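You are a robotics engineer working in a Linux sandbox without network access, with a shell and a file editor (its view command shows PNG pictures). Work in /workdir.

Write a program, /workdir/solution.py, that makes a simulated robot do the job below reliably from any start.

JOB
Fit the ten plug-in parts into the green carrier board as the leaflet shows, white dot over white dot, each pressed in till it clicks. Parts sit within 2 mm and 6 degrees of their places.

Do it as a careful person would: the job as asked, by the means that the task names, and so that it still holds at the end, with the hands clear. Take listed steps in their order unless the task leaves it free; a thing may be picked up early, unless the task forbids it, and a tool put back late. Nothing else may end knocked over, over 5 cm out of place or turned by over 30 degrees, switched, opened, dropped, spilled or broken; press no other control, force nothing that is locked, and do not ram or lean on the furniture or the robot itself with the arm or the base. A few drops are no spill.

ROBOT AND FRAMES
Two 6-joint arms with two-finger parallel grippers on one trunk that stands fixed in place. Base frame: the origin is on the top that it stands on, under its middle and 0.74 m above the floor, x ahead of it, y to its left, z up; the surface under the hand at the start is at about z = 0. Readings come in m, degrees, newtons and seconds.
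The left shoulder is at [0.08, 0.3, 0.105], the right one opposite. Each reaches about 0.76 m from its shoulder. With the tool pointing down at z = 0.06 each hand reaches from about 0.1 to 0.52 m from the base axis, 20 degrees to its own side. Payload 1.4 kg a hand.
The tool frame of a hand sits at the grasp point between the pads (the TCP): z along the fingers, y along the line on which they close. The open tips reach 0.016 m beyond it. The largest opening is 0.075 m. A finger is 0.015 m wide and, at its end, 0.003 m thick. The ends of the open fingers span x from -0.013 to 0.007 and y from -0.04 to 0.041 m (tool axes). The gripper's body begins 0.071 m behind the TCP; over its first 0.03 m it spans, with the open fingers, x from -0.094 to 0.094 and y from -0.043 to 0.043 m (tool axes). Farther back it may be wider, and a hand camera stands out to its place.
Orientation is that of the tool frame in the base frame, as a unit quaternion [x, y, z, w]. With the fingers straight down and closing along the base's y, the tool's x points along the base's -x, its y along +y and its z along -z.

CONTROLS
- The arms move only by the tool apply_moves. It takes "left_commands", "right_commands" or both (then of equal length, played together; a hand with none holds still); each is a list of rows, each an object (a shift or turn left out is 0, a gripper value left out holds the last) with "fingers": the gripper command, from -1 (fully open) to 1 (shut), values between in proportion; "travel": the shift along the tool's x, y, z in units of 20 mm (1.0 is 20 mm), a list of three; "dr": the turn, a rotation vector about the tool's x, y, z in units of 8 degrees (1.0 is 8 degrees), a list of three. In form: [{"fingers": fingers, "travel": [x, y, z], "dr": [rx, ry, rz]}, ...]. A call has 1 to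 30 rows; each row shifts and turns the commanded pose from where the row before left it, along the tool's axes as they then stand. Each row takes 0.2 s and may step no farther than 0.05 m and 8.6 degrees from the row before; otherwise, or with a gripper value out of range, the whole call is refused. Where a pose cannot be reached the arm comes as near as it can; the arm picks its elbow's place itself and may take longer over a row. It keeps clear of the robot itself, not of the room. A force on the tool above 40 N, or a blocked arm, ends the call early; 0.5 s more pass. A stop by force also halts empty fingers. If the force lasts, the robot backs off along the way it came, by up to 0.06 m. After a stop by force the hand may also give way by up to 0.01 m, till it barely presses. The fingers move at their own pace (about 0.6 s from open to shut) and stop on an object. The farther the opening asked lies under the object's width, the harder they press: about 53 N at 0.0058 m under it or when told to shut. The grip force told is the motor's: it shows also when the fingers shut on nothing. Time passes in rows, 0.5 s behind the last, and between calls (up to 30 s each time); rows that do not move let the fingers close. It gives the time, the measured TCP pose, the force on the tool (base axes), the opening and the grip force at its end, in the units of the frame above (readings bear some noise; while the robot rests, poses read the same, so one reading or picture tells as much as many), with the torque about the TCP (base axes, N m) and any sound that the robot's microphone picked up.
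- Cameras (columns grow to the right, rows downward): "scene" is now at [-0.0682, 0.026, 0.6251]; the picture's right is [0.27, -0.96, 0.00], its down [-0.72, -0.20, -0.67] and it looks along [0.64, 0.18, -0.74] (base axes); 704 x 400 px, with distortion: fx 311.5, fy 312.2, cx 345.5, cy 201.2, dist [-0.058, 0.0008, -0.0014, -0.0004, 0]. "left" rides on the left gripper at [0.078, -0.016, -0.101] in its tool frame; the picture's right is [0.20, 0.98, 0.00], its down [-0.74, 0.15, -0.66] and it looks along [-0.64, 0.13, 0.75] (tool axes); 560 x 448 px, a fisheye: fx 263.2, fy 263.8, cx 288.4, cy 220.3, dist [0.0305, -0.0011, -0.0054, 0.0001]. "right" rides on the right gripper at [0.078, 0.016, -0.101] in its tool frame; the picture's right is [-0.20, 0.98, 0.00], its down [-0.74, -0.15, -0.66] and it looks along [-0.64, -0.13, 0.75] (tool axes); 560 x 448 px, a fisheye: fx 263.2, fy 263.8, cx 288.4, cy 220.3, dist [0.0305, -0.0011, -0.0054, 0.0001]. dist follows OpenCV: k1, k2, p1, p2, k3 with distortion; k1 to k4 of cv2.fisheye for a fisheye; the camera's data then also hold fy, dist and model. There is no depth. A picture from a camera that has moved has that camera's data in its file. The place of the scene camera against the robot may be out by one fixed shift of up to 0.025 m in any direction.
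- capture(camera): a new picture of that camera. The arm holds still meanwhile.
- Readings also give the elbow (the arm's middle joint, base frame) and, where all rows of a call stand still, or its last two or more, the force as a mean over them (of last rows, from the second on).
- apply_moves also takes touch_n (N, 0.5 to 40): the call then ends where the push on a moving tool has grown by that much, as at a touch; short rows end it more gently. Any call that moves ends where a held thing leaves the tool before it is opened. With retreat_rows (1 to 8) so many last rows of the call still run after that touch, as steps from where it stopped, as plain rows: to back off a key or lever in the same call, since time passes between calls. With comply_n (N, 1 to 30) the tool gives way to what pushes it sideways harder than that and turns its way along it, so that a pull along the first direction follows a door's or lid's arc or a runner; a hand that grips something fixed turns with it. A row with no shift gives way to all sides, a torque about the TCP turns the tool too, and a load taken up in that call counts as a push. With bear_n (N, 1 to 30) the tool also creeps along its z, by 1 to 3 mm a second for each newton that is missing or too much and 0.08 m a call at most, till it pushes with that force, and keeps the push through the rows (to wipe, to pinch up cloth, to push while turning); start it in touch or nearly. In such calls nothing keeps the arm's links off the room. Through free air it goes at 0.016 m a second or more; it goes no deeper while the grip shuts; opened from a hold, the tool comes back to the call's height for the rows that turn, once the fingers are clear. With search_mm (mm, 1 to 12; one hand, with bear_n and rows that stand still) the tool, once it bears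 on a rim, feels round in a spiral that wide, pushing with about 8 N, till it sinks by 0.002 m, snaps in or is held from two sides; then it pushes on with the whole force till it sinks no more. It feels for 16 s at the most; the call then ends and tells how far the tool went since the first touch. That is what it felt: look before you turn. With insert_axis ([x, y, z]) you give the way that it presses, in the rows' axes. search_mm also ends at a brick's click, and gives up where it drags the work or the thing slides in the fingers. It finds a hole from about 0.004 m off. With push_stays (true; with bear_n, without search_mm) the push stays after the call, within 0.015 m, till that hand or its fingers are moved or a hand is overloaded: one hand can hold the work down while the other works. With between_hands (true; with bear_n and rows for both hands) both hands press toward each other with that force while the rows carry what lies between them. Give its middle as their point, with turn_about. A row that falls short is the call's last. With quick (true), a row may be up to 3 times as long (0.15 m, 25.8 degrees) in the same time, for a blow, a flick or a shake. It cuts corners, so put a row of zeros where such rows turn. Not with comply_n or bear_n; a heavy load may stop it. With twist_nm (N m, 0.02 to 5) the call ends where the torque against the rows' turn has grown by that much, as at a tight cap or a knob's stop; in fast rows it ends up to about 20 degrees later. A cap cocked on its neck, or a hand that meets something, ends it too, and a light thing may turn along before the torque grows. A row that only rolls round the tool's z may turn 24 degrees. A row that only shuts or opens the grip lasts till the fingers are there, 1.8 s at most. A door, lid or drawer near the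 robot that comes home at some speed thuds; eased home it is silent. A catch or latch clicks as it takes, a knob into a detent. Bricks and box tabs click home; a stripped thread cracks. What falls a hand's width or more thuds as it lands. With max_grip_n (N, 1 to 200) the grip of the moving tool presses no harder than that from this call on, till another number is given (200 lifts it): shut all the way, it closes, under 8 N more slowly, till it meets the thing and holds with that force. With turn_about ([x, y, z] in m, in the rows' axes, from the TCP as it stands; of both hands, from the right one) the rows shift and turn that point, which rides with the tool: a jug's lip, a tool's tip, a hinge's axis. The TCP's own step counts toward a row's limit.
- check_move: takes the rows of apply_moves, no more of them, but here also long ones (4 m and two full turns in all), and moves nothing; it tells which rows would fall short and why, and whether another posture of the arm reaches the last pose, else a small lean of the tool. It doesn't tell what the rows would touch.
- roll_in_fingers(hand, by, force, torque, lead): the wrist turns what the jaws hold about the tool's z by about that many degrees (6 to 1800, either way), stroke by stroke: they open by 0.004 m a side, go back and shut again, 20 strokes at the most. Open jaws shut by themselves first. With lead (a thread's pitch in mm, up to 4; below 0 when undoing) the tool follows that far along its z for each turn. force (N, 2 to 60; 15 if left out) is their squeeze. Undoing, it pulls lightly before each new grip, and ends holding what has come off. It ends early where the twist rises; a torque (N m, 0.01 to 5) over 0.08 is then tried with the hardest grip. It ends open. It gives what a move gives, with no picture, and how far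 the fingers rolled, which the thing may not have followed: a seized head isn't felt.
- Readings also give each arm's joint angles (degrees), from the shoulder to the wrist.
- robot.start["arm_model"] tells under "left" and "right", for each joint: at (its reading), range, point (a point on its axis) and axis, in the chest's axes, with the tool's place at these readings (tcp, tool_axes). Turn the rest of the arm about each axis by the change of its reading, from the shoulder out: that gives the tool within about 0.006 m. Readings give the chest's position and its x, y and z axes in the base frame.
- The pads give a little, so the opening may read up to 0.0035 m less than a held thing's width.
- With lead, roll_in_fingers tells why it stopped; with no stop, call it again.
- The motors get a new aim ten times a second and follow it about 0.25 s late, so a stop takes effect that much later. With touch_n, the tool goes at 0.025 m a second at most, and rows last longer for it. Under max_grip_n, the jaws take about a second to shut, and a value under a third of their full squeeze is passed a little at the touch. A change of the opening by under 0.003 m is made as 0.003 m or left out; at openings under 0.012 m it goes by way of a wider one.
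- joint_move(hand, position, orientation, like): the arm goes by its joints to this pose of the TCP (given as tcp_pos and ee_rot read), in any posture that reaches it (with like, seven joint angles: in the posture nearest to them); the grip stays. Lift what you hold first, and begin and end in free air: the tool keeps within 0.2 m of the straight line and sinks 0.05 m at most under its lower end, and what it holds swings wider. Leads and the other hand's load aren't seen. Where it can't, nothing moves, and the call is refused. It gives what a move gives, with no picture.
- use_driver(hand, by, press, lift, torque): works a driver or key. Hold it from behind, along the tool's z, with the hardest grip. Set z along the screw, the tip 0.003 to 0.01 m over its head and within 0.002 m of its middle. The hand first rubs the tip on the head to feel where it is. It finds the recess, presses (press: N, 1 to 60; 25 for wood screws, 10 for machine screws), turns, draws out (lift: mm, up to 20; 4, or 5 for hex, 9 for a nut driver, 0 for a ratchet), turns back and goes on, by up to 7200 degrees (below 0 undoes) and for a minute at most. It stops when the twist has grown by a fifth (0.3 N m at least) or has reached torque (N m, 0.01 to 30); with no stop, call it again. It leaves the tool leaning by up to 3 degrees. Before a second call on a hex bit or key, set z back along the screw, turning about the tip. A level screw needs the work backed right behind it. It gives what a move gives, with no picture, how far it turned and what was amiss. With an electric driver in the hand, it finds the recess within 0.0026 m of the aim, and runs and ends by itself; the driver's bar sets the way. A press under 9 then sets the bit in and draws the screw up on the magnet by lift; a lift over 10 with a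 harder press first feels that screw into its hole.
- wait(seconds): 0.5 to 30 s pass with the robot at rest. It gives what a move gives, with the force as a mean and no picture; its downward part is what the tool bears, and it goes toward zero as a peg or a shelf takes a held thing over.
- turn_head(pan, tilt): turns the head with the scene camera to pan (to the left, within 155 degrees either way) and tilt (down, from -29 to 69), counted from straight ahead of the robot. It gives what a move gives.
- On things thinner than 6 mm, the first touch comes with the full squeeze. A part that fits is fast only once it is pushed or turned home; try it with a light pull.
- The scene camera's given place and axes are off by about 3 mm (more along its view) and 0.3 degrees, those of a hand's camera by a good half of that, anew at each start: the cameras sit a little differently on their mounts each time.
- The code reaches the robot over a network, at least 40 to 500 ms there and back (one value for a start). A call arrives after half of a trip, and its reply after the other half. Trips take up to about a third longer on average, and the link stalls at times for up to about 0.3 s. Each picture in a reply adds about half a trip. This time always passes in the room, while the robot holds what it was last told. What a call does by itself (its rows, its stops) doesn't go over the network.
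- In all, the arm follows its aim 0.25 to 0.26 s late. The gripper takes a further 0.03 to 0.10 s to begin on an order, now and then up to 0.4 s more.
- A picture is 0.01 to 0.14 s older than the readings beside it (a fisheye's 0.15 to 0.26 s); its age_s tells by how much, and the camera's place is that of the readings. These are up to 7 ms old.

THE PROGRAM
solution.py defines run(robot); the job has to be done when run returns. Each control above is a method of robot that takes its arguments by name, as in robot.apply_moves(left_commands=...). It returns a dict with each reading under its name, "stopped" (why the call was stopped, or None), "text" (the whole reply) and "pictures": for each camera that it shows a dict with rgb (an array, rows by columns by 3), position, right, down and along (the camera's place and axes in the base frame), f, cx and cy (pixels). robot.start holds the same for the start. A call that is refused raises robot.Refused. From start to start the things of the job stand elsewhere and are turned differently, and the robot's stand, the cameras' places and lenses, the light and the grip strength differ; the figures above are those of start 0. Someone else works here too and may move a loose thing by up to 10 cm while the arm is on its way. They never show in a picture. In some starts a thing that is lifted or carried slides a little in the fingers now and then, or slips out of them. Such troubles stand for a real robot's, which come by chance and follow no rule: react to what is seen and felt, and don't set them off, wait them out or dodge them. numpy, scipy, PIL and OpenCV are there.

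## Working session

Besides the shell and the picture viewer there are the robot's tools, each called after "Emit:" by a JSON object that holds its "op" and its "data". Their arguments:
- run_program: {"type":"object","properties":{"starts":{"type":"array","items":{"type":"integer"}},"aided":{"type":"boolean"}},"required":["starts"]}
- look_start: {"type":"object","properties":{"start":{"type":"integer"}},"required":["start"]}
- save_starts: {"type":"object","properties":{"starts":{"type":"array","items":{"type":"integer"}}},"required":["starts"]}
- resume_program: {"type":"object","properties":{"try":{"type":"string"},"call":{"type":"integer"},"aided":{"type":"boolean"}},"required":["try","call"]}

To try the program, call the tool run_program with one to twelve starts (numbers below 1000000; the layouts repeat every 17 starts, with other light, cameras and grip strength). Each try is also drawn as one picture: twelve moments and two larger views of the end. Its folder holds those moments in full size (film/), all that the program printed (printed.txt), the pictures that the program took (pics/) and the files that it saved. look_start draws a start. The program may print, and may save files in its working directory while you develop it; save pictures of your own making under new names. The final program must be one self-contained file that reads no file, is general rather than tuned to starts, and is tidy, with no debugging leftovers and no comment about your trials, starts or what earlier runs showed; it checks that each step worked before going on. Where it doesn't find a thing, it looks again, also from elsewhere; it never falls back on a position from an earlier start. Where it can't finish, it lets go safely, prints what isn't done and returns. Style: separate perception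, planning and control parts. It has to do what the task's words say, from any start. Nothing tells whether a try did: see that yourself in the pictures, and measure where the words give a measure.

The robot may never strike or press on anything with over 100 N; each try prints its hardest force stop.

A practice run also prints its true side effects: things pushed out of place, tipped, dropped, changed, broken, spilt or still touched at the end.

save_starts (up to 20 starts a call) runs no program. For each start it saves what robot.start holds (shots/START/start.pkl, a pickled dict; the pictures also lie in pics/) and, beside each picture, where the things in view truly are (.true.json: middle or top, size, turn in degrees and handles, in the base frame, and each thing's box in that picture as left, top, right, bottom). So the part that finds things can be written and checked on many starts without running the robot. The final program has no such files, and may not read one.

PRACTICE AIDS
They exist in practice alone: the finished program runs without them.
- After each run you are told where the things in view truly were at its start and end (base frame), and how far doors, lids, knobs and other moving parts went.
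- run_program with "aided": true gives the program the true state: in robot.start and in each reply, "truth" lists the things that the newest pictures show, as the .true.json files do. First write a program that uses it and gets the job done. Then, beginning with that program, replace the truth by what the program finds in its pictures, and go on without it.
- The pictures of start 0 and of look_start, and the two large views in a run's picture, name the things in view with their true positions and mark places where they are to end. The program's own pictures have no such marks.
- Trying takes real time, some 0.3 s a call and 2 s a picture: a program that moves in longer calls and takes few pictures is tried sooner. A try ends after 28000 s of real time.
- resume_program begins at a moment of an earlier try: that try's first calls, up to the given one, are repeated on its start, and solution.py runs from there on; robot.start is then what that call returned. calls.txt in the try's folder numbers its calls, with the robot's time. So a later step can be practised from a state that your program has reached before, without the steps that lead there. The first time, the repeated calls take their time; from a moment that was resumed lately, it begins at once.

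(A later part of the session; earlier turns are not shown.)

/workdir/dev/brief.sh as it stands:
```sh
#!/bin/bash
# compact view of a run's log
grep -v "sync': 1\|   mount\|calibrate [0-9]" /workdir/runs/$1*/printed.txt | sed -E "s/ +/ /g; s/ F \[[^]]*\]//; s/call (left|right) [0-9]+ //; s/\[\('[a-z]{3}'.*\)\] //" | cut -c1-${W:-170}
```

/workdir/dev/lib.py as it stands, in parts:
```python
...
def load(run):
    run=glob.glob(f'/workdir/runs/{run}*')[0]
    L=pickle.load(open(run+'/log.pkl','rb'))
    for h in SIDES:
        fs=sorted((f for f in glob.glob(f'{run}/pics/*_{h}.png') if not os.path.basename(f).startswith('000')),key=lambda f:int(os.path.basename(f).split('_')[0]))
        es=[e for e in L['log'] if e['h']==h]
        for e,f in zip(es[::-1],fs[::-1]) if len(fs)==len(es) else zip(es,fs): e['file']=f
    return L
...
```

```bash
cd /workdir; cat src/b_things.py src/d_views.py
```

```text
# Colours of a material's upward and sideways faces, as multiples of the table's colour.
MATERIALS = {
    "green": ((0.22, 0.62, 0.42), (0.15, 0.40, 0.28)),
    "grey": ((0.62, 0.70, 0.95), (0.40, 0.45, 0.60)),
    "white": ((1.20, 1.33, 1.65), (0.75, 0.82, 0.98)),
    "print": ((0.75, 1.00, 1.10), (0.75, 1.00, 1.10)),
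    "lining": ((0.50, 0.55, 0.65), (0.50, 0.55, 0.65)),
    "dark": ((0.15, 0.17, 0.20), (0.13, 0.14, 0.16)),
    "black": ((0.25, 0.28, 0.36), (0.15, 0.17, 0.21)),
    "red": ((0.92, 0.25, 0.30), (0.60, 0.15, 0.18)),
    "blue": ((0.32, 0.62, 1.35), (0.12, 0.25, 0.65)),
    "navy": ((0.18, 0.40, 1.10), (0.10, 0.22, 0.60)),
    "purple": ((0.65, 0.32, 1.10), (0.40, 0.18, 0.70)),
    "yellow": ((1.15, 1.05, 0.20), (0.75, 0.65, 0.10)),
    "orange": ((1.25, 0.72, 0.25), (0.85, 0.45, 0.14)),
    "teal": ((0.25, 0.95, 1.00), (0.12, 0.55, 0.55)),
    "metal": ((0.90, 1.00, 1.25), (0.65, 0.70, 0.82)),
    "can on black": ((0.90, 1.00, 1.25), (0.22, 0.25, 0.30)),
    "can on yellow": ((0.90, 1.00, 1.25), (0.85, 0.75, 0.15)),
    "copper": ((0.70, 0.35, 0.18), (0.55, 0.26, 0.12)),
    "finger": ((0.27, 0.30, 0.38), (0.27, 0.30, 0.38)),
}

BOARD_HEIGHT = 0.018      # top of the green board over the table
SOCKET_HEIGHT = 5.7
SOCKET_WALL = 2.2

# Plug-in modules: length and width. Each has a long header at -x, a short one and the dot at +x.
MODULES = {"driver": (28, 24), "regulator": (34, 22), "processor": (56, 26), "sensor": (22, 18), "radio": (38, 20)}

# The board's places in the order of the leaflet: part, middle, field colour, label width.
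# The board's x runs to the right along its rows, its y from the buzzer's row to the drivers'.
Place = namedtuple("Place", "kind at colour label")
PLACES = [Place(*place) for place in (
    ("driver", (-71.8, 44.8), "red", 24), ("driver", (-25.8, 44.8), "red", 24), ("driver", (20.1, 44.8), "red", 24),
    ("regulator", (69.0, 44.8), "blue", 31),
    ("processor", (-57.9, -1.0), "black", 32),
    ("sensor", (8.15, -1.0), "purple", 20.5),
    ("radio", (64.1, -1.0), "yellow", 16),
    ("relay", (-58.0, -44.95), "orange", 17), ("fuse", (0.1, -44.95), "teal", 13), ("buzzer", (58.1, -44.95), "black", 21))]


def seat_on_board(place):
    return shift(*np.multiply(PLACES[place].at, MM), 0)


@lru_cache(None)
def board_model():
    model = Model()
    model.add("plate", "grey", (0, 0), (237, 170.5), (-BOARD_HEIGHT / MM, -11))
    model.add("board", "green", (0, 0), (203.7, 141), (-1.6, 0))

    def socket(name, at, size, floor):
        model.add(name, "white", at, np.add(size, SOCKET_WALL * (1 + np.ndim(size))), (0, SOCKET_HEIGHT))
        model.hollow(name, "lining", floor, at, size, 0.3)

    for index, (kind, (x, y), colour, label) in enumerate(PLACES):
        if kind in MODULES:
            length, width = MODULES[kind]
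            field, end = (length + 8.8, width + 8.8), length / 2 - 2.5
            socket((index, "long"), (x - end, y), (5.3, width + 0.25), "dark")
            socket((index, "short"), (x + end, y + 3), (5.3, width - 5.75), "dark")
            model.add((index, "dot"), "white", (x + end, y - width / 2 + 1.27), 2.43, (0, 0.1))
        else:
            field, size = {"relay": ((29, 23), (20.2, 14.2)), "fuse": ((29, 18), (20.2, 9.2)),
                           "buzzer": ((27, 27), 9.3)}[kind]
            socket(index, (x, y), size, colour)
        model.add("outline", "white", (x, y), np.add(field, 1), (0, 0.03))
        model.add(index, colour, (x, y), field, (0, 0.06))
        model.add("label", "print", (x, y - field[1] / 2 - 3.4), (label, 3.7), (0, 0.03))
    return model.done()


# ---- The parts. Each has its origin under the middle of its plug, and the board's axes once it is seated.

HEADER_HEIGHT, PCB_TOP = 8.5, 10.1
PLUGS = {"relay": (24, 18, 25), "fuse": (22, 10, 20), "buzzer": (18, 18, 17)}
PCB_COLOURS = {"driver": "red", "regulator": "navy", "processor": "black", "sensor": "purple", "radio": "yellow"}

# What stands on each module: material, middle, size or radius, height over the PCB.
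COMPONENTS = {
    "driver": [("metal", (0, 0.1), (15.2, 15), 2.1)] + [("metal", (3.45 * i, 0.1), (1.4, 15), 10.8) for i in range(-2, 3)],
    "regulator": [("black", (-4.7, 0.5), (11.2, 11.2), 6.5), ("metal", (5.9, 4.8), 3.7, 9.8),
                  ("metal", (5.9, -4.7), 3.7, 9.8)],
    "processor": [("can on black", (-2.9, -0.1), (22.1, 18.1), 3.9), ("metal", (15.6, -9.6), (8, 6), 3),
                  ("black", (15.2, 3.5), (7.5, 7), 2)],
    "sensor": [("white", (0, 0), (9.8, 13.7), 7.8)],
    "radio": [("can on yellow", (-5.05, 0), (13.8, 13.8), 3.25), ("copper", (7.8, 0.3), 2.9, 9)],
}


@lru_cache(None)
def part_model(kind):
    model = Model()
    if kind == "buzzer":
        return model.add("body", "black", (0, 0), 8.95, (0, 17)).add("hole", "metal", (0, 0), 1.4, (17, 17.1)).done()
    if kind in PLUGS:
        length, width, height = PLUGS[kind]
        plug, body, size = ("black", "orange", (19.7, 13.8)) if kind == "relay" else ("teal", "teal", (19.8, 8.6))
        model.add("plug", plug, (0, 0), size, (0, 7)).add("body", body, (0, 0), (length, width), (7, height))
        if kind == "fuse":
            model.add("print", "print", (0, 0), (14.5, 4.6), (height, height + 0.1))
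        return model.done()
    length, width = MODULES[kind]
    model.add("long", "black", (2.5 - length / 2, 0), (5, width - 0.4), (0, HEADER_HEIGHT))
    model.add("short", "black", (length / 2 - 2.5, 3), (5, width - 6.4), (0, HEADER_HEIGHT))
    model.add("pcb", PCB_COLOURS[kind], (0, 0), (length, width), (HEADER_HEIGHT, PCB_TOP))
    model.add("dot", "white", (length / 2 - 3, 3 - width / 2), 2.5, (PCB_TOP, PCB_TOP + 0.15))
    for index, (material, at, size, height) in enumerate(COMPONENTS[kind]):
        model.add(index if kind != "driver" else index > 0, material, at, size, (PCB_TOP, PCB_TOP + height))
    if kind == "sensor":
        top = PCB_TOP + COMPONENTS[kind][0][3]
        model.add("arrow", "dark", (0, -1.95), (2, 6), (top, top + 0.1))
        model.add_hull("arrow", "dark", [(x, y, z) for x, y in ((-3.3, 0.35), (3.3, 0.35), (0, 5.35)) for z in (top, top + 0.1)])
    return model.done()


# How many ways round a part fits its socket.
SYMMETRY = {**dict.fromkeys(MODULES, 1), "relay": 2, "fuse": 2, "buzzer": 12}

# Grips from above: the direction of closing, width, height of the fingertips, whether they leave the socket free.
TOP_GRIPS = {
    "driver": [(0, 15.2, 14, True), (90, 15, 14, True)],
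    "sensor": [(0, 9.8, 13, True), (90, 13.7, 13, True)],
    "regulator": [(0, 34, 4, False), (90, 22, 5, True)],
    "processor": [(0, 56, 4, False), (90, 26, 5, True)],
    "radio": [(0, 38, 4, False), (90, 20, 5, True)],
    "relay": [(0, 24, 13, True), (90, 18, 13, True)],
    "fuse": [(0, 22, 11.5, True), (90, 10, 11.5, True)],
    "buzzer": [(angle, 17.5, 11, True) for angle in range(0, 180, 30)],
}

# Grips for a part that lies: the axis of closing, width, where the pads go.
SIDE_GRIPS = {
    **{kind: [(X, length, (0, 1, 6.5)), (Y, width, (0, 0, 8))] for kind, (length, width) in MODULES.items()},
    "relay": [(X, 24, (0, 0, 15)), (Y, 18, (0, 0, 15)), (Z, 25, (0, 0, 12.5))],
    "fuse": [(X, 22, (0, 0, 13)), (Y, 10, (0, 0, 13)), (Z, 20, (0, 0, 10))],
    "buzzer": [(X, 18, (0, 0, 8.5)), (Y, 18, (0, 0, 8.5)), (Z, 17, (0, 0, 8.5))],
}


@lru_cache(None)
def resting_faces(kind):
    """The poses of a part that stands, lies on a side, stands on an end or is upside down, over the origin."""
    model, faces = part_model(kind), []
    for turn in [np.eye(4), *spin(X, rad([90, -90])), *spin(Y, rad([90, -90])), spin(X, np.pi)]:
        middle, corners = carry(turn, model.middle), carry(turn, model.outline)
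        faces.append(shift(-middle[X], -middle[Y], -corners[:, Z].min()) @ turn)
    return faces


# ---- The gripper, in the tool's frame. A finger's sections: z, back, inner and outer front, inner and outer face.

FINGER_SECTIONS = [(15.7, -4.5, 5.0, 7.1, 0.17, 2.15), (-11.3, -31.9, 12.4, 6.3, 0.7, 7.6), (-50, -56, 20.5, 7, 4.6, 24)]
FINGER_ROOT = [(-26, -42, 14, 6, 3, 13), (-48, -60, 20, 11, 3, 27), (-75, -70, 22, 20, 2, 27)]


def add_fingers(model, sections, opening):
    rings = [[(back, inner, z), (back, outer, z), (front, inner, z), (corner, outer, z)]
             for z, back, front, corner, inner, outer in sections]
    for side in (-1, 1):
        for upper, lower in zip(rings, rings[1:]):
            model.add_hull(side, "finger", (np.array(upper + lower) + (0, opening / 2, 0)) * (1, side, 1))
    return model


@lru_cache(64)
def finger_model(opening):
    return add_fingers(Model(), FINGER_SECTIONS, opening).done()


@lru_cache(64)
def gripper_bulk(opening):
    """A generous shape round the gripper behind its fingertips."""
    model = add_fingers(Model(), FINGER_ROOT, opening)
    return model.add("body", "finger", (-36, 0), (116, 100), (-200, -63)).done()
Fit = namedtuple("Fit", "pose agreement information")
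NO_FIT = Fit(None, 0.0, None)


def belief(pose, axes, shifts_mm, turns_deg):
    """The information matrix for a pose's twist, from its spreads along and about some axes."""
    turn = np.kron(np.eye(2), axes[:3, :3].T @ pose[:3, :3])
    return turn.T @ np.diag(np.r_[np.multiply(shifts_mm, MM), rad(turns_deg)] ** -2.0) @ turn


class View:
    """A picture with the place of its camera, the pixels that may be used and what is known to stand in it."""

    def __init__(self, picture, camera, usable, props=()):
        self.picture, self.camera, self.usable, self.props = picture, camera, usable, list(props)
        self._grounds = {}
        self.light = self._table_colour()

    def _meet(self, rays, height):
        rays = rays @ self.camera[:3, :3].T
        return place_of(self.camera) + rays * (height - self.camera[Z, 3]) / np.minimum(rays[..., Z:], -1e-3)

    def point_at(self, pixel, height):
        return self._meet(self.picture.rays(pixel), height)

    def ground(self, height=0.0, step=1):
        """For each pixel, the point of a level plane that it shows."""
        if (height, step) not in self._grounds:
            self._grounds[height, step] = self._meet(self.picture.ray_table(1)[::step, ::step], height)
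        return self._grounds[height, step]

    def _table_colour(self):
        """The commonest light, warm colour in the work area."""
        chosen = self.usable[::3, ::3] & in_work_area(self.ground(step=3))
        colours = self.picture.rgb[::3, ::3][chosen if chosen.sum() > 200 else self.usable[::3, ::3]]
        warmth = np.log((colours[:, :2] + 0.02) / (colours[:, 1:] + 0.02))
        warm = (np.abs(warmth - (0.12, 0.22)) < (0.17, 0.16)).all(1) & (colours[:, 1] > 0.2)
        return np.median(colours[warm] if warm.sum() > 50 else colours, 0)

    @cached_property
    def contrast(self):
        """For each pixel, its colour as a multiple of the table's colour round about."""
        smooth, table = blur(self.picture.rgb, 0.7) + 0.02, self.light + 0.02
        for tint, darkest, sigma in ((0.16, 0.35, 6), (0.1, 0.7, 3)):
            weight = (table_like(smooth / table, tint, darkest) & self.usable).astype(np.float32)
            weight = cv2.erode(weight, np.ones((3, 3)))[::4, ::4, None].repeat(3, -1)
            known = blur(smooth[::4, ::4] * weight, sigma) + 1e-3 * (self.light + 0.02)
            table = cv2.resize(known / (blur(weight, sigma) + 1e-3), self.picture.size)
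        return smooth / table

    @cached_property
    def bare(self):
        """Which pixels show the bare table."""
        return table_like(self.contrast, 0.13, 0.55) & self.usable

    def pixels(self, points):
        return self.picture.project(carry(inv(self.camera), points))

    def sees(self, points):
        """Which of the points fall on usable pixels."""
        local = carry(inv(self.camera), points)
        pixels = np.round(self.picture.project(local)).astype(int)
        inside = (local[..., 2] > 0.01) & ((pixels >= 0) & (pixels < self.picture.size)).all(-1)
        pixels[~inside] = 0
        return inside & self.usable[pixels[..., 1], pixels[..., 0]]

    def shows_bare(self, point, hidden):
        """Whether the table is plainly empty where a thing should be."""
        if not self.sees(point[None])[0] or norm(point - place_of(self.camera)) > 2.2 * self.camera[Z, 3]:
            return False
        col, row = self.pixels(point).round().astype(int)
        return (self.bare & ~hidden)[max(row - 2, 0):row + 3, max(col - 2, 0):col + 3].all()

    def draw(self, model, pose, others=(), fine=2, margin=12):
        """A drawing of the model, with all else that is known, in a window round it; None if it is out of sight."""
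        back = inv(self.camera)
        window = self.picture.window(carry(back @ pose, model.outline), margin)
        if min(window[2] - window[0], window[3] - window[1]) < margin + 4:
            return None
        items = [(m, back @ p) for m, p in [(model, pose), *others, *self.props]]
        return Drawing(self.picture, items, window, fine)

    def misfit(self, model, pose, others, window):
        """How much of a window a drawing leaves unexplained, whatever the faces' colours."""
        back = inv(self.camera)
        drawing = Drawing(self.picture, [(m, back @ p) for m, p in [(model, pose), *others, *self.props]], window)
        usable = self.usable[drawing.pixels]
        drawn = drawing.paint(drawing.seen_colours(usable, drawing.expected * self.light, 3), LENS_BLUR)
        error = np.sqrt(self.picture.rgb[drawing.pixels] / self.light) - np.sqrt(drawn / self.light)
        return np.log1p((error ** 2).sum(-1) / 0.12 ** 2)[usable].sum()

    def fit(self, model, pose, prior, sigmas, others=(), riders=()):
        """Pulls a model onto the picture, coarse to fine. The prior holds it to where it began; riders move with it."""
        anchor, back = pose, inv(self.camera)
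        for sigma in sigmas:
            company = [*others, *((rider, pose @ place) for rider, place in riders)]
            drawing = self.draw(model, pose, company, fine=1 if sigma > 2.2 else 2 if sigma > 0.8 else 3)
            if drawing is None:
                return NO_FIT
            usable, colours = self.usable[drawing.pixels], drawing.expected * self.light
            if sigma < 2:
                colours = drawing.seen_colours(usable, colours, 3)
            match = Match(drawing, 0, back @ pose, colours, usable, sigma)
            if match.count < 20:
                return NO_FIT
            for _ in range(12):
                information, pull = match.normal_equations(back @ pose)
                step = np.linalg.solve(information + prior, pull - prior @ twist_between(anchor, pose))
                pose = nudge(pose, step)
                if norm(step[:3]) < 0.02 * MM:
                    break
        return Fit(pose, match.agreement(back @ pose), information)


def table_like(contrast, tint, darkest):
    logs = np.log(contrast)
    return ((np.hypot(logs[..., 0] - logs[..., 1], logs[..., 2] - logs[..., 1]) < tint)
            & (contrast[..., 1] > darkest) & (contrast[..., 1] < 1.6))


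def in_work_area(points):
    return (points[..., 0] > -0.02) & (points[..., 0] < 0.62) & (np.abs(points[..., 1]) < 0.7)


def hand_view(data, arm, joints, opening):
    picture, tool, opening = Picture(data), arm.true_pose(joints), round(max(opening, 0) / MM, 1)
    bulk = Drawing(picture, [(gripper_bulk(round(opening)), inv(arm.mount))], (0, 0, *picture.size), 1)
    return View(picture, tool @ arm.mount, picture.valid & ~grow(bulk.cover(0) > 0, 3), [(finger_model(opening), tool)])


def fit_fingers(view, others):
    """Where the camera sits on the gripper, going by the fingers in its picture."""
    (model, tool), = view.props
    fit = View(view.picture, view.camera, view.usable).fit(
        model, tool, belief(tool, tool, [2] * 3, [0.03] * 3), (3, 2, 1.2, 0.8), others)
    return NO_FIT if fit.pose is None else fit._replace(pose=inv(fit.pose) @ view.camera)


def fit_board(view, guess, doubt, others=(), riders=()):
    """The board in a hand's view, if it lies within doubt (m) of the guess."""
    model, loose = board_model(), belief(guess, guess, [30] * 3, [6] * 3)
    if doubt > 0.008:
        steps = np.arange(-int(doubt / 0.014), int(doubt / 0.014) + 1) * 0.014
        best = NO_FIT
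        for x, y in sorted(itertools.product(steps, steps), key=norm):
            best = max(best, view.fit(model, shift(x, y, 0) @ guess, loose, (9, 6, 4, 2.5), others, riders), key=agreement_of)
            if best.agreement > 0.72:
                break
        guess = best.pose
    fit = NO_FIT if guess is None else view.fit(model, guess, loose, (4, 2.5, 1.9, 1.5, 1, 1), others, riders)
    return fit if fit.agreement > 0.62 else NO_FIT


def facing_camera(view, point):
    """A frame with its z along the line of sight to a point."""
    along = unit(point - place_of(view.camera))
    right = unit(np.cross(view.camera[:3, Y], along))
    return frame(np.array([right, np.cross(along, right), along]).T)


def fit_held(view, model, tool, held, others=()):
    """A held part's pose in the tool's frame. One picture can't tell its distance well, so that is kept, like its turn."""
    pose = tool @ held
    sight = facing_camera(view, place_of(pose))
    prior = belief(pose, sight, (2, 2, 0.05), [np.inf] * 3) + belief(pose, tool, [np.inf, 0.5, np.inf], [0.05] * 3)
    window = view.picture.window(carry(inv(view.camera) @ pose, model.outline), 16)
    way = unit(np.cross(sight[:3, Z], tool[:3, Y]))
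    fits = [view.fit(model, shift(*way * slid * MM) @ pose, prior, (1.9, 1.2, 0.7), others) for slid in (0, -2.5, 2.5, -5, 5)]
    fits = [fit for fit in fits if fit.agreement > 0.3]
    best = min(fits, default=NO_FIT, key=lambda fit: view.misfit(model, fit.pose, others, window)
               * (1 + 10 * gap_between(pose, fit.pose)[0]))
    fit_held.all = [(round(float(twist_between(pose, f.pose)[:3] @ pose[:3, :3].T @ way * 1000), 1), round(f.agreement, 2), round(view.misfit(model, f.pose, others, window))) for f in fits]  # DEBUG
    return NO_FIT if best.pose is None else best._replace(pose=inv(tool) @ best.pose)


class Imprint:
    """How a held part looks between the fingers. It tells whether the part has slid since."""

    REACH = 8

    def __init__(self, view, model, pose):
        drawing = view.draw(model, pose, margin=self.REACH + 1)
        self.pixels, self.mask = drawing.pixels, ~grow(drawing.cover(0) < 0.5, 2) & view.usable[drawing.pixels]
        self.pattern = self._pattern(view)[self.REACH:-self.REACH, self.REACH:-self.REACH]

    def _pattern(self, view):
        return band_pass(view.picture.rgb[self.pixels], self.mask, 0.8, flatten=1) * self.mask[..., None]

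    def matches(self, view):
        _, likeness, _, at = cv2.minMaxLoc(cv2.matchTemplate(self._pattern(view), self.pattern, cv2.TM_CCOEFF_NORMED))
        self.last = round(likeness, 2), at[0] - self.REACH, at[1] - self.REACH  # DEBUG
        return likeness > 0.5 and norm(np.subtract(at, self.REACH)) < 1.5


def agreement_of(fit):
    return fit.agreement


class Calibration:
    """Finds the board's place and the arms' errors together, from the hands' views of the board."""

    BOARD_SPREAD = np.r_[0.02, 0.02, rad(0.5)]
    # An arm's errors: the twist of its foot, the joints' zeros, the twist of its tool.
    ARM_USUAL = np.r_[0, 0, 0, rad([0, -0.7, 0]), np.zeros(9), rad([-0.1, -0.45, 0])]
    ARM_SPREAD = np.r_[[15 * MM] * 3, rad([0.25, 0.3, 0.1]), rad([2.5] * 6), [1.0 * MM] * 3, rad([0.15] * 3)]
    SIGHTING_SPREAD = np.r_[[0.7 * MM] * 3, rad([0.3, 0.4, 0.2])]
    READING_SPREAD = 3 * MM       # of the TCP's place in the posture that an arm starts in

    def __init__(self, start_joints, board):
        self.start_joints, self.first_board, self.board = start_joints, board, board
        self.sightings = {arm: [] for arm in start_joints}
        self.spread = np.r_[self.BOARD_SPREAD, np.tile(self.ARM_SPREAD, len(start_joints))]
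        self.state = np.zeros(len(self.spread))

    def add(self, arm, joints, board_in_camera):
        self.sightings[arm].append((joints, inv(board_in_camera)))
        self.solve()

    def solve(self):
        self.state = least_squares(self._errors, self.state, x_scale=self.spread, loss="soft_l1", max_nfev=10).x
        self._errors(self.state)

    def _errors(self, state):
        self.board = nudge(self.first_board, np.r_[state[:2], 0, 0, 0, state[2]])
        errors = [state / self.spread]
        for (arm, start), values in zip(self.start_joints.items(), np.split(state[3:], len(self.start_joints))):
            foot, arm.joint_errors, tool = np.split(values + self.ARM_USUAL, 3)
            arm.base_error, arm.tool_error = nudge(shift(*arm.foot), foot) @ shift(*-arm.foot), nudge(np.eye(4), tool)
            errors.append(place_of(arm.true_pose(start) - arm.read_pose(start)) / self.READING_SPREAD)
            if self.sightings[arm]:
                joints, cameras = map(np.array, zip(*self.sightings[arm]))
                twists = twist_between(arm.true_pose(joints), self.board @ cameras @ inv(arm.mount))
                errors.append((twists / self.SIGHTING_SPREAD).ravel())
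        return np.concatenate(errors)
```

```bash
cd /workdir; grep -n "left the tool" runs/027_start4/printed.txt | cut -c1-200; W=170 dev/brief.sh 027_start4 | awk -F'[][ ]' '$2>=384 && $2<=510' | grep -v "socket b\|LANDED\|bear_n" | head -50; sed -n 300,308p runs/027_start4/calls.txt | cut -c1-300
```

```text
165:[305 533s]    call left 30 {} [259.6 117.1  82.3] F [0.9, 0.6, -0.4] w 0.00 stopped in row 25 (left hand): the held thing left the tool; the commanded pose is now the measured one
166:[305 533s]    trouble: stopped in row 25 (left hand): the held thing left the tool; the commanded pose is now the measured one
168:[309 536s] SETBACK stopped in row 25 (left hand): the held thing left the tool; the commanded pose is now the measured one
[387 778s] blob unexplained [ 131.1 -175.3 10. ]
[387 778s] ===== 6 radio [ 138.5 -178.4 9.5]
[387 778s] plan right 7.0 w 20.00 pitch 0 cant 0 final
[390 792s] check: right hand would fall short: row 26, 27, 28 (row 26: the arm would meet the robot's body; short by 0.019 m and 0.0 degrees; no clear posture reaches the
[390 792s] bad hold the arm can't get down to the part
[390 792s] plan right 6.0 w 20.00 pitch 0 cant 0 [120. -80. 0.] y30.0 up [0. 0. 1.]
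[391 792s] check: right hand would fall short: row 26, 27 (row 26: the arm would meet the robot's body; short by 0.003 m and 0.0 degrees; no clear posture reaches the las
[391 792s] bad hold the arm can't get down to the part
[391 792s] plan left 6.2 w 20.00 pitch 0 cant -13 final
[395 804s] seen exactly radio 0.86 [ 139.5 -181.5 0. ] y-37.2 whole | vs truth [ 1. -3. -0.] yaw -0 tilt 0/0
[395 804s] blob unexplained [ 136.4 -179.7 10. ]
[395 804s] plan left 6.2 w 20.00 pitch 0 cant -13 final
[401 812s] grasped w 18.60 N 54.20 off [-0. -0. 0. -0.22 -0. -0. ]
[403 813s] in hand p 0.53 [-0.7 0.2 -0.5] | vs truth [ 1. -3. 0.] yaw -0 tilt 13/0
[422 840s] miss [-2.5 -0.1 0. ] drift [-1.3 0.1 0. ]
[435 855s] miss [-1. -1.1 0. ] drift [ 0.6 -0.7 0. ]
[447 867s] miss [-1.1 -1. 0. ] drift [-1.3 -1.2 0. ]
[456 877s] miss [2.7 1.1 0. ] drift [0.3 0.3 0. ]
[466 890s] miss [-0.5 0.4 0. ] drift [0.8 0.4 0. ]
[469 892s] MOVED? (0.5, 0, 2) [(0.4, 0.47, 9311), (-1.1, 0.34, 9408), (1.3, 0.37, 9434), (-5.5, 0.46, 9323)]
[478 904s] miss [-2.4 -0.5 0. ] drift [-1.5 -0.2 0. ]
[494 920s] miss [5.5 2.4 0. ] drift [1.2 1.7 0. ]
[494 920s] trouble: the part doesn't go in
[499 925s] SETBACK the part doesn't go in
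[499 925s] ===== 6 radio [ 139.5 -181.5 9.6]
[499 925s] plan right 8.0 w 20.00 pitch -18 cant 0 [120. -80. 0.] y30.0 up [0. 0. 1.]
[505 944s] SETBACK the part isn't where it was seen
[509 954s] scene [('rela', [436.0, 82.0]), ('fuse', [361.0, 237.0]), ('buzz', [237.0, -107.0])]
300 522.6 s apply_moves
301 523.7 s apply_moves
302 524.7 s apply_moves
303 526.1 s apply_moves
304 526.3 s capture
305 532.7 s apply_moves
306 533.5 s joint_move
307 534.5 s apply_moves
308 536.1 s apply_moves
```

View /workdir/runs/027_start4/film.png

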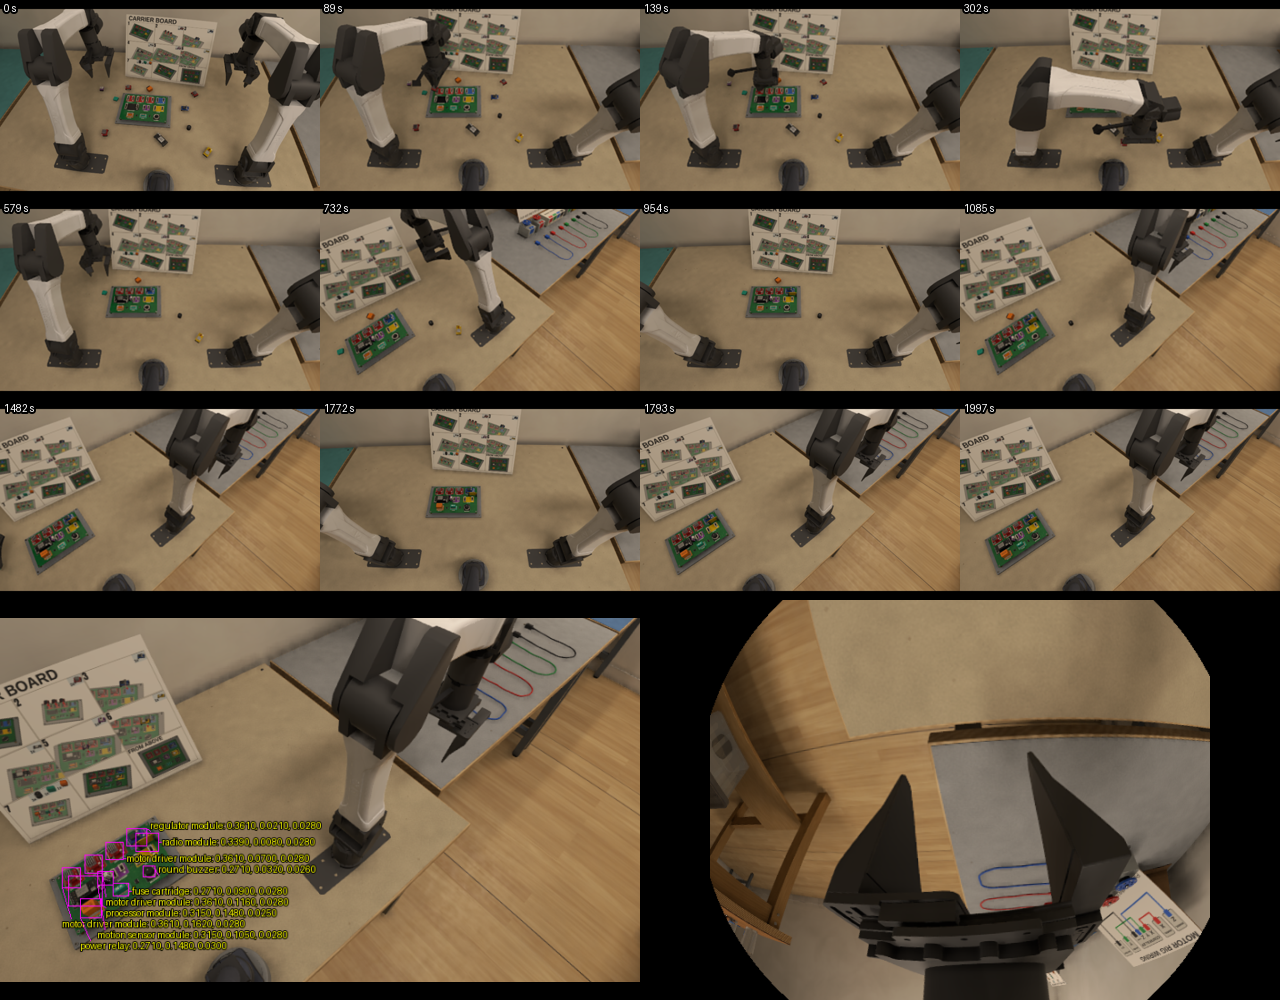

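```bash
cd /workdir; W=200 dev/brief.sh 027_start4 | awk -F'[][ ]' '$2>=401 && $2<=422 || $2>=478 && $2<=499' | head -50; cat dev/lib.py; cat dev/ov.py; cat dev/t30.py
```

```text
[401 812s] grasped w 18.60 N 54.20 off [-0. -0. 0. -0.22 -0. -0. ]
[403 813s] in hand p 0.53 [-0.7 0.2 -0.5] | vs truth [ 1. -3. 0.] yaw -0 tilt 13/0
[407 822s] socket b 0.85 [-0.7 0.3 0. ] same (0.64, 0, 0) OFF [1.4, -1.2, 16.1, -0.1, 0.3, -0.3]
[417 832s] LANDED aimed [0. 0.] by readings [-0.9 0.3 3.4 -0.7 0.9 0.2] 8 [1.7, 1.1, -1] [0.3, -0.5, -1]
[418 834s] {'bear_n': 12} [314.8 29.7 45.4] w 18.30 
[419 834s] socket b 0.83 [-0.3 0.5 -1.2] same (0.65, 0, 0) OFF [-1.3, 0.1, 3.9, -0.7, 1.1, 0.1]
[420 837s] {'bear_n': 20} [314.5 29.9 44.7] w 18.30 
[421 839s] {'bear_n': 30} [312.8 30.8 41.7] w 18.30 
[422 840s] miss [-2.5 -0.1 0. ] drift [-1.3 0.1 0. ]
[478 904s] miss [-2.4 -0.5 0. ] drift [-1.5 -0.2 0. ]
[481 906s] socket b 0.86 [-0.8 0.4 0.1] same (0.88, 0, 0) OFF [0.4, 0.7, 18.7, 0.0, 0.3, -0.0]
[491 917s] LANDED aimed [ 0.54 -0.02] by readings [ 2.3 1.3 10.7 0.1 0.1 -0.1] 8 [0.2, 1.3, -2] [0.8, 0.6, -2]
[492 918s] {'bear_n': 12} [317.2 22.1 44.8] w 17.40 
[493 918s] socket b 0.84 [-0.2 0.2 -1.5] same (0.85, 0, 0) OFF [1.8, 1.7, 11.8, 0.2, 0.2, -0.0]
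[494 920s] miss [5.5 2.4 0. ] drift [1.2 1.7 0. ]
[494 920s] trouble: the part doesn't go in
[499 925s] SETBACK the part doesn't go in
[499 925s] ===== 6 radio [ 139.5 -181.5 9.6]
[499 925s] plan right 8.0 w 20.00 pitch -18 cant 0 [120. -80. 0.] y30.0 up [0. 0. 1.]
import os; os.environ.setdefault("OPENBLAS_NUM_THREADS","1")
import sys, glob, pickle, time, json
sys.path.insert(0,'/workdir/dev')
for _f in sorted(glob.glob('/workdir/src/*.py')): exec(compile(open(_f).read(),_f,'exec'))
from base import sheet,label,zoom
np.set_printoptions(precision=3, suppress=True, linewidth=170)
def pics(run): return [x for x in pickle.load(open(f'/workdir/runs/{run}/log.pkl','rb')) if x[0]=='pic']
def u8(x,k=1): 
    x=np.clip(x*255,0,255).astype(np.uint8)
    return cv2.resize(x,None,fx=k,fy=k,interpolation=cv2.INTER_CUBIC) if k!=1 else x
SC=np.r_[[1000]*3,[57.296]*3]
NAMES={'motor driver module':'driver','regulator module':'regulator','processor module':'processor','motion sensor module':'sensor','radio module':'radio','power relay':'relay','fuse cartridge':'fuse','round buzzer':'buzzer'}

def load(run):
    run=glob.glob(f'/workdir/runs/{run}*')[0]
    L=pickle.load(open(run+'/log.pkl','rb'))
    for h in SIDES:
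        fs=sorted((f for f in glob.glob(f'{run}/pics/*_{h}.png') if not os.path.basename(f).startswith('000')),key=lambda f:int(os.path.basename(f).split('_')[0]))
        es=[e for e in L['log'] if e['h']==h]
        for e,f in zip(es[::-1],fs[::-1]) if len(fs)==len(es) else zip(es,fs): e['file']=f
    return L
def entry(L,n): return next(e for e in L['log'] if e['n']==n)
def view_of(e):
    d=dict(e['data']); 
    d['rgb']=cv2.imread(e['file'])[...,::-1]
    arm=Arm(e['h']); arm.mount=e['mount']
    pic=Picture(d); op=round(max(e['opening'],0)/MM,1)
    bulk = Drawing(pic, [(gripper_bulk(round(op)), inv(arm.mount))], (0, 0, *pic.size), 1)
    return View(pic,e['camera'],pic.valid & ~grow(bulk.cover(0) > 0, 3),[(finger_model(op),e['tool'])])
def overlay(view,items,centre,half=60,k=4,only=None):
    c=view.pixels(centre).round().astype(int); c=np.clip(c,half,np.array(view.picture.size)-half)
    w=(c[0]-half,c[1]-half,c[0]+half,c[1]+half)
    img=u8(view.picture.rgb[w[1]:w[3],w[0]:w[2]],k).copy(); raw=img.copy()
    d=Drawing(view.picture,[(m,inv(view.camera)@p) for m,p in items],w,k)
    f=d.face; own=d.owner[f]
    for i,col in enumerate([(0,255,0),(255,255,0),(255,0,255),(0,255,255)][:only or 4]):
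        g=np.where(own==i,f,0); e=np.zeros(f.shape,bool); e[1:]|=g[1:]!=g[:-1]; e[:,1:]|=g[:,1:]!=g[:,:-1]
        img[e]=(0.4*img[e]+0.6*np.array(col)).astype(np.uint8)
    return raw,img
def save(name,rows):
    W=max(sum(i.shape[1] for i in r) for r in rows)
    out=np.vstack([np.pad(np.hstack(r),((0,0),(0,W-sum(i.shape[1] for i in r)),(0,0))) for r in rows])
    cv2.imwrite(f'/workdir/tmp/{name}.png',out[...,::-1])
def lab(img,t): cv2.putText(img,str(t),(4,16),0,0.55,(255,255,255),1,cv2.LINE_AA); return img
from lib import *
L=load(sys.argv[1]); rows=[[],[]]
half=int(os.environ.get('H',55))
for n in map(int,sys.argv[2:]):
    e=entry(L,n); v=view_of(e)
    items=[]
    if e.get('pose') is not None: items.append((part_model(e['kind']),e['pose'])); c=carry(e['pose'],part_model(e['kind']).middle)
    else: c=carry(e['tool'],(0,0,0.025))
    items+=v.props+[(board_model(),e.get('board',e['wboard']))]
    a,b=overlay(v,items,c,half,max(1,round(200/half)))
    rows[0].append(lab(a,n)); rows[1].append(b)
save('ov',rows)
from lib import *
L=load(sys.argv[1]); rows=[]
for n in map(int,sys.argv[2:]):
    e=entry(L,n); v=view_of(e)
    hid=outline_mask(v,ROBOT_BLOCKS,ROBOT_RODS)
    img=u8(v.picture.rgb**0.7).copy()
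    ed=grow(hid,1)&~hid; img[ed]=(255,0,255)
    wa=in_work_area(v.ground(0.01)); img[grow(wa,1)&~wa]=(0,255,255)
    rows.append(lab(img,n))
save('ov',[rows[:3],rows[3:]] if len(rows)>3 else [rows])
```

```bash
cd /workdir; cat src/c_render.py src/b_solids.py
```

```text
# =============================================================================
# PERCEPTION: pictures, drawing the models, fitting them
# =============================================================================

FISHEYE_EDGE = rad(59)    # beyond this angle a hand's picture goes dark
LENS_BLUR = 1.0           # pixels
PIXELS_PER_SAMPLE = 12    # neighbouring pixels that together tell as much as one free sample


class Picture:
    """One camera picture with its lens model."""

    _ray_tables = {}

    def __init__(self, data):
        self.rgb = np.asarray(data["rgb"], np.float32) / 255
        self.focal = np.array([data["f"], data.get("fy", data["f"])])
        self.centre = np.array([data["cx"], data["cy"]])
        self.dist = np.asarray(data.get("dist", np.zeros(5)), float)
        self.fisheye = data.get("model") == "fisheye"
        u, _, v = np.linalg.svd(np.array([data["right"], data["down"], data["along"]]).T)
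        self.given = frame(u @ v, data["position"])
        self.size = self.rgb.shape[1], self.rgb.shape[0]
        self.valid = np.pad(np.ones_like(self.rgb[2:-2, 2:-2, 0], bool), 2)
        if self.fisheye:
            self.valid &= self.ray_table(1)[..., 2] > np.cos(FISHEYE_EDGE)

    def project(self, points):
        """Pixels of points that are given in the camera's frame."""
        k = self.dist
        if self.fisheye:
            radius = np.hypot(points[..., 0], points[..., 1]) + 1e-12
            angle = np.minimum(np.arctan2(radius, points[..., 2]), 1.6)
            gain = angle * np.polyval([k[3], k[2], k[1], k[0], 1], angle ** 2) / radius
            flat = points[..., :2] * gain[..., None]
        else:
            flat = np.clip(points[..., :2] / np.maximum(points[..., 2:], 1e-3), -1.6, 1.6)
            flat = flat + self._distortion(flat)
        return flat * self.focal + self.centre

    def _distortion(self, flat):
        k, x, y = self.dist, flat[..., 0], flat[..., 1]
        r2 = x * x + y * y
        radial = r2 * (k[0] + r2 * (k[1] + r2 * k[4]))
        return np.stack([x * radial + 2 * k[2] * x * y + k[3] * (r2 + 2 * x * x),
                         y * radial + 2 * k[3] * x * y + k[2] * (r2 + 2 * y * y)], -1)

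    def rays(self, pixels):
        """Unit rays through pixels, in the camera's frame."""
        k, seen = self.dist, (np.asarray(pixels, float) - self.centre) / self.focal
        if self.fisheye:
            angle = radius = norm(seen, axis=-1, keepdims=True) + 1e-12
            for _ in range(5):
                angle = radius / np.polyval([k[3], k[2], k[1], k[0], 1], angle ** 2)
            return np.concatenate([seen * np.sin(angle) / radius, np.cos(angle)], -1)
        flat = seen
        for _ in range(8):
            flat = seen - self._distortion(flat)
        ray = np.concatenate([flat, np.ones_like(flat[..., :1])], -1)
        return ray / norm(ray, axis=-1, keepdims=True)

    def ray_table(self, fine):
        """Rays for the whole picture, fine x fine of them to a pixel."""
        key = (fine, self.size, *self.focal, *self.centre, *self.dist)
        if key not in self._ray_tables:
            axes = [(np.arange(n * fine) + 0.5) / fine - 0.5 for n in self.size]
            rows = [self.rays(np.stack([axes[0], np.full_like(axes[0], y)], -1)) for y in axes[1]]
            self._ray_tables[key] = np.array(rows, np.float32)
        return self._ray_tables[key]

    def window(self, points, margin):
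        """The pixel box (left, top, right, bottom) round some points."""
        pixels = self.project(points)
        low = np.clip(np.floor(pixels.min(0)) - margin, 0, self.size)
        high = np.clip(np.ceil(pixels.max(0)) + margin + 1, 0, self.size)
        return tuple(int(v) for v in (*low, *high))

    def pixel_jacobian(self, points):
        step = 1e-5
        return np.stack([self.project(points + step * axis) - self.project(points - step * axis)
                         for axis in np.eye(3)], -1) / (2 * step)


def blur(image, sigma):
    return cv2.GaussianBlur(image, (0, 0), sigma, borderType=cv2.BORDER_REPLICATE) if sigma else image


def grow(mask, pixels):
    kernel = cv2.getStructuringElement(cv2.MORPH_ELLIPSE, (2 * pixels + 1,) * 2)
    return cv2.dilate(mask.astype(np.uint8), kernel) > 0


def sample(image, pixels):
    pixels = pixels.astype(np.float32)
    return cv2.remap(image, pixels[:, :1], pixels[:, 1:], cv2.INTER_LINEAR,
                     borderMode=cv2.BORDER_REPLICATE)[:, 0]


def extreme(values, rows, pick, better):
    """Per pixel, the least or greatest of some planes' values, and that plane."""
    best, plane = values[rows[0]], np.full(values.shape[1:], rows[0], np.int16)
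    for row in rows[1:]:
        plane[better(values[row], best)] = row
        best = pick(best, values[row])
    return best, plane


def cut(planes, camera, rays):
    """Inverse distances at which rays enter and leave a convex body, with the planes met."""
    slack = planes[:, 3] - planes[:, :3] @ camera[:3, 3]
    slack[np.abs(slack) < 1e-7] = 1e-7
    slopes = (planes[:, :3] @ camera[:3, :3] / slack[:, None]).astype(np.float32)
    values = (slopes @ rays.reshape(-1, 3).T).reshape(len(planes), *rays.shape[:2])
    front, back = np.flatnonzero(slack < 0), np.flatnonzero(slack > 0)
    if not len(front):
        nothing = np.zeros(rays.shape[:2], np.float32)
        return nothing, nothing.astype(np.int16), nothing, values
    enter, plane = extreme(values, front, np.minimum, np.less)
    leave = np.maximum(values[back].max(0), 0) if len(back) else np.zeros_like(enter)
    return enter, plane, leave, (values, back)


class Drawing:
    """Models ray-cast into a window of a picture: which face each ray meets, and how near."""

    def __init__(self, picture, items, window, fine=2):
        self.picture, self.window, self.fine = picture, window, fine
        left, top, right, bottom = window
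        self.pixels = np.s_[top:bottom, left:right]
        rays = picture.ray_table(fine)[top * fine:bottom * fine, left * fine:right * fine]
        self.face = np.zeros(rays.shape[:2], np.int16)
        self.nearness = np.zeros(rays.shape[:2], np.float32)
        self.owner = np.concatenate([[-1]] + [np.full(len(m.tags), i) for i, (m, _) in enumerate(items)])
        self.expected = np.vstack([[1, 1, 1]] + [model.colours((picture.given @ pose)[Z, :3]) for model, pose in items],
                                  dtype=np.float32)
        first = 1
        for model, pose in items:
            self._draw(model, pose, rays, first)
            first += len(model.tags)

    def _draw(self, model, pose, rays, first):
        camera = inv(pose)
        probes = self.picture.project(carry(pose, model.probes)) - self.window[:2]
        limit = rays.shape[1], rays.shape[0]
        low, high = probes.min(1), probes.max(1)
        margin = 1.5 + 0.02 * (high - low).max(1, keepdims=True)
        low = np.clip((low - margin) * self.fine, 0, limit).astype(int)
        high = np.clip((high + margin + 1) * self.fine, 0, limit).astype(int)
        for solid, (x0, y0), (x1, y1) in zip(model.solids, low, high):
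            if x1 <= x0 or y1 <= y0:
                continue
            area = np.s_[y0:y1, x0:x1]
            enter, plane, leave, _ = cut(solid.planes, camera, rays[area])
            hit, face = enter > leave, solid.faces[plane]
            if solid.hollow is not None and hit.any():
                mouth, _, wall, (values, back) = cut(solid.hollow.planes, camera, rays[area])
                inside = (mouth >= enter) & (wall < enter)
                plane = extreme(values, back, np.maximum, np.greater)[1]
                enter = np.where(inside, wall, enter)
                face = np.where(inside, solid.hollow.faces[plane], face)
            hit &= enter > self.nearness[area]
            np.copyto(self.nearness[area], enter, where=hit)
            np.copyto(self.face[area], face + np.int16(first), where=hit)

    def shrink(self, image):
        left, top, right, bottom = self.window
        return cv2.resize(image, (right - left, bottom - top), interpolation=cv2.INTER_AREA)

    def paint(self, colours, sigma):
        return blur(self.shrink(np.take(colours, self.face, axis=0)), sigma)

    def cover(self, item):
        """The share of each pixel that shows one of the items."""
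        return self.shrink(np.take((self.owner == item).astype(np.float32), self.face))

    def shares(self):
        """A sparse matrix: the share of each pixel that each face covers."""
        height, width = (n // self.fine for n in self.face.shape)
        faces = self.face.reshape(height, self.fine, width, self.fine).transpose(0, 2, 1, 3).ravel()
        count = self.fine ** 2
        return sparse.csr_matrix((np.full(len(faces), 1 / count, np.float32), faces.astype(np.int32),
                                  np.arange(0, len(faces) + 1, count)), (height * width, len(self.owner)))

    def seen_colours(self, usable, start, trust):
        """The colour of each face as the picture shows it; small faces stay near their start colour."""
        shares, image = self.shares(), self.picture.rgb[self.pixels]
        weight = usable.astype(np.float32)
        area = (shares.T @ weight.ravel())[:, None]
        colours = start.copy()
        for _ in range(4):
            drawn = blur((shares @ colours).reshape(image.shape), LENS_BLUR)
            error = blur((image - drawn) * weight[..., None], LENS_BLUR)
            colours += (shares.T @ error.reshape(-1, 3) + trust * (start - colours)) / (area + trust)
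        return np.clip(colours, 0, 1)

    def nearest_surface(self, reach):
        """For each pixel, the distance to the nearest surface within reach, and the item it belongs to."""
        middle = np.s_[self.fine // 2::self.fine, self.fine // 2::self.fine]
        nearness, owner = self.nearness[middle], self.owner[self.face[middle]]
        kernel = cv2.getStructuringElement(cv2.MORPH_ELLIPSE, (2 * reach + 1,) * 2)
        best, whose = np.zeros_like(nearness), np.full(owner.shape, -1)
        for item in np.unique(owner[owner >= 0]):
            near = cv2.dilate(np.where(owner == item, nearness, 0).astype(np.float32), kernel)
            whose[near > best] = item
            best = np.maximum(best, near)
        return 1 / np.maximum(best, 1e-3), whose


def band_pass(image, usable, sigma, flatten=0.85):
    """An image smoothed by sigma, and freed from slow changes of light and of contrast."""
    weight = usable.astype(np.float32)

    def smooth(values, width):
        return blur(values * weight[..., None], width).reshape(values.shape) / (blur(weight, width)[..., None] + 1e-4)

    image = np.maximum(image, 0.01) ** 0.6
    detail = smooth(image, sigma) - flatten * smooth(image, 2.5 + 2 * sigma)
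    return 0.1 * detail / np.sqrt(smooth((detail ** 2).sum(-1, keepdims=True), 2 + 2 * sigma) + 0.02 ** 2)


class Match:
    """A drawing set against the picture, to pull one of its items into place."""

    def __init__(self, drawing, item, pose, colours, usable, sigma, most=5000):
        picture = self.picture = drawing.picture
        self.corner = np.array(drawing.window[:2])
        self.seen = band_pass(picture.rgb[drawing.pixels], usable, sigma)
        self.drawn = band_pass(drawing.paint(colours, LENS_BLUR), usable, sigma)
        slope = np.stack([cv2.Scharr(self.drawn, cv2.CV_32F, *d) / 32 for d in ((1, 0), (0, 1))], -1)
        reach = int(round(1.5 + sigma))
        distance, whose = drawing.nearest_surface(reach)
        strength = np.sqrt((slope ** 2).sum((2, 3))) * ((whose == item) & ~grow(~usable, reach - 1))
        rows, cols = np.nonzero(strength > max(0.06 * strength.max(), 1e-3))
        keep = np.s_[::len(rows) // most + 1]
        rows, cols = self.at = rows[keep], cols[keep]
        self.count = len(rows)
        points = picture.ray_table(1)[drawing.pixels][rows, cols] * distance[rows, cols, None]
        self.points = carry(inv(pose), points)
        self.template = self.drawn[rows, cols]
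        along = slope[rows, cols] @ (picture.pixel_jacobian(points.astype(float)) @ pose[:3, :3])
        self.jacobian = np.concatenate([along, np.cross(self.points[:, None], along)], -1)

    def residual(self, pose):
        return sample(self.seen, self.picture.project(carry(pose, self.points)) - self.corner) - self.template

    def normal_equations(self, pose):
        """The information matrix and the pull on the item's twist."""
        error = self.residual(pose)
        size = (error ** 2).sum(1)
        scale = max(np.median(size), 1e-4)
        weight = 1 / (scale + size / 3) / PIXELS_PER_SAMPLE
        weighted = (self.jacobian * weight[:, None, None]).reshape(-1, 6)
        return weighted.T @ self.jacobian.reshape(-1, 6), -weighted.T @ error.ravel()

    def agreement(self, pose):
        """The correlation of drawn and seen, 1 at best."""
        drawn = self.template - self.template.mean(0)
        seen = self.residual(pose) + self.template
        seen -= seen.mean(0)
        return float((drawn * seen).sum() / (norm(drawn) * norm(seen) + 1e-9))
# =============================================================================
# MODELS: the shapes of the board, the parts and the fingers (sizes in mm)
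# =============================================================================

class Solid:
    """A convex body given by its planes, perhaps with a convex hollow that is open at the top."""

    def __init__(self, planes, faces, low, high):
        self.planes, self.faces = np.asarray(planes, float), np.asarray(faces, np.int16)
        self.low, self.high = np.asarray(low, float), np.asarray(high, float)
        self.hollow = None


def facing(normal):
    """Which of the six sides a normal points to, and that side's direction."""
    side = int(np.argmax(np.r_[normal, np.negative(normal)]))
    return side, np.vstack([np.eye(3), -np.eye(3)])[side]


class Model:
    """Solids whose faces have an expected colour, relative to that of the table."""

    def __init__(self):
        self.solids, self.tags, self._looks = [], {}, []

    def _face(self, name, material, side, normal):
        """The number of a face. Faces of one name, material and side share their colour."""
        if (name, material, side) not in self.tags:
            self.tags[name, material, side] = len(self._looks)
            self._looks.append((*MATERIALS[material], normal))
        return self.tags[name, material, side]

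    def colours(self, up):
        """The faces' colours under a light from above, which is given in the model's axes."""
        top, side, normal = self.looks
        return side + (top - side) * np.maximum(normal @ up, 0)[:, None]

    def _prism(self, name, material, normals, offsets, z, low, high):
        planes = [(*n, 0, d * MM) for n, d in zip(normals, offsets)] + [(0, 0, 1, z[1] * MM), (0, 0, -1, -z[0] * MM)]
        printed = z[1] - z[0] < 0.3
        faces = [self._face(name, material, *facing(UP if printed else plane[:3])) for plane in planes]
        return Solid(planes, faces, np.r_[low, z[0]] * MM, np.r_[high, z[1]] * MM)

    def _block(self, name, material, at, size, z):
        low, high = np.subtract(at, np.divide(size, 2)), np.add(at, np.divide(size, 2))
        return self._prism(name, material, [(1, 0), (-1, 0), (0, 1), (0, -1)],
                           [high[0], -low[0], high[1], -low[1]], z, low, high)

    def _disc(self, name, material, at, radius, z):
        count = 20 if radius > 4 else 10
        angles = np.arange(count) * 2 * np.pi / count
        normals = np.c_[np.cos(angles), np.sin(angles)]
        offsets = normals @ at + radius * (1 - 1.6 / count ** 2)
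        return self._prism(name, material, normals, offsets, z, np.subtract(at, radius), np.add(at, radius))

    def _shape(self, name, material, at, size, z):
        return (self._block if np.ndim(size) else self._disc)(name, material, at, size, z)

    def add(self, name, material, at, size, z):
        """A block (size: length and width) or an upright cylinder (size: radius) between two heights."""
        self.solids.append(self._shape(name, material, at, size, z))
        return self

    def hollow(self, name, lining, floor, at, size, bottom):
        """Hollows out the last solid from its top down to the given height."""
        outer = self.solids[-1]
        outer.hollow = self._shape(name, lining, at, size, (bottom, outer.high[2] / MM + 0.01))
        outer.hollow.faces[-1] = self._face(name, floor, "floor", UP)

    def add_hull(self, name, material, corners):
        corners = np.asarray(corners, float) * MM
        planes = np.unique(ConvexHull(corners).equations.round(7), axis=0) * (1, 1, 1, -1)
        faces = [self._face(name, material, *facing(plane[:3])) for plane in planes]
        self.solids.append(Solid(planes, faces, corners.min(0), corners.max(0)))
        return self

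    def done(self):
        grid = np.array(list(itertools.product((0, 0.25, 0.5, 0.75, 1), (0, 0.25, 0.5, 0.75, 1), (0, 1))))
        self.probes = np.array([s.low + grid * (s.high - s.low) for s in self.solids])
        self.looks = np.array(self._looks).transpose(1, 0, 2)
        self.low, self.high = self.probes.min((0, 1)), self.probes.max((0, 1))
        self.middle, self.outline = (self.low + self.high) / 2, self.low + grid * (self.high - self.low)
        return self
```

```bash
cd /workdir/dev; python -c "
from lib import *
L=load('027_start4')
print([(e['n'],e['h'][0],e.get('tag')) for e in L['log'] if 300<=e['n']<=320 or 400<=e['n']<=520])
"; H=70 python ov.py 027_start4 403 407 419 493 499
```

```text
[(304, 'l', 'held'), (309, 'l', 'view'), (312, 'l', 'view'), (317, 'l', 'view'), (320, 'r', 'view'), (403, 'l', 'held'), (407, 'l', 'socket'), (419, 'l', 'socket'), (425, 'l', 'socket'), (432, 'l', 'socket'), (438, 'l', 'socket'), (446, 'l', 'socket'), (450, 'l', 'socket'), (455, 'l', 'socket'), (459, 'l', 'socket'), (463, 'l', 'socket'), (469, 'l', 'socket'), (475, 'l', 'socket'), (481, 'l', 'socket'), (493, 'l', 'socket'), (499, 'l', 'view'), (505, 'r', 'view'), (512, 'r', 'view')]
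```

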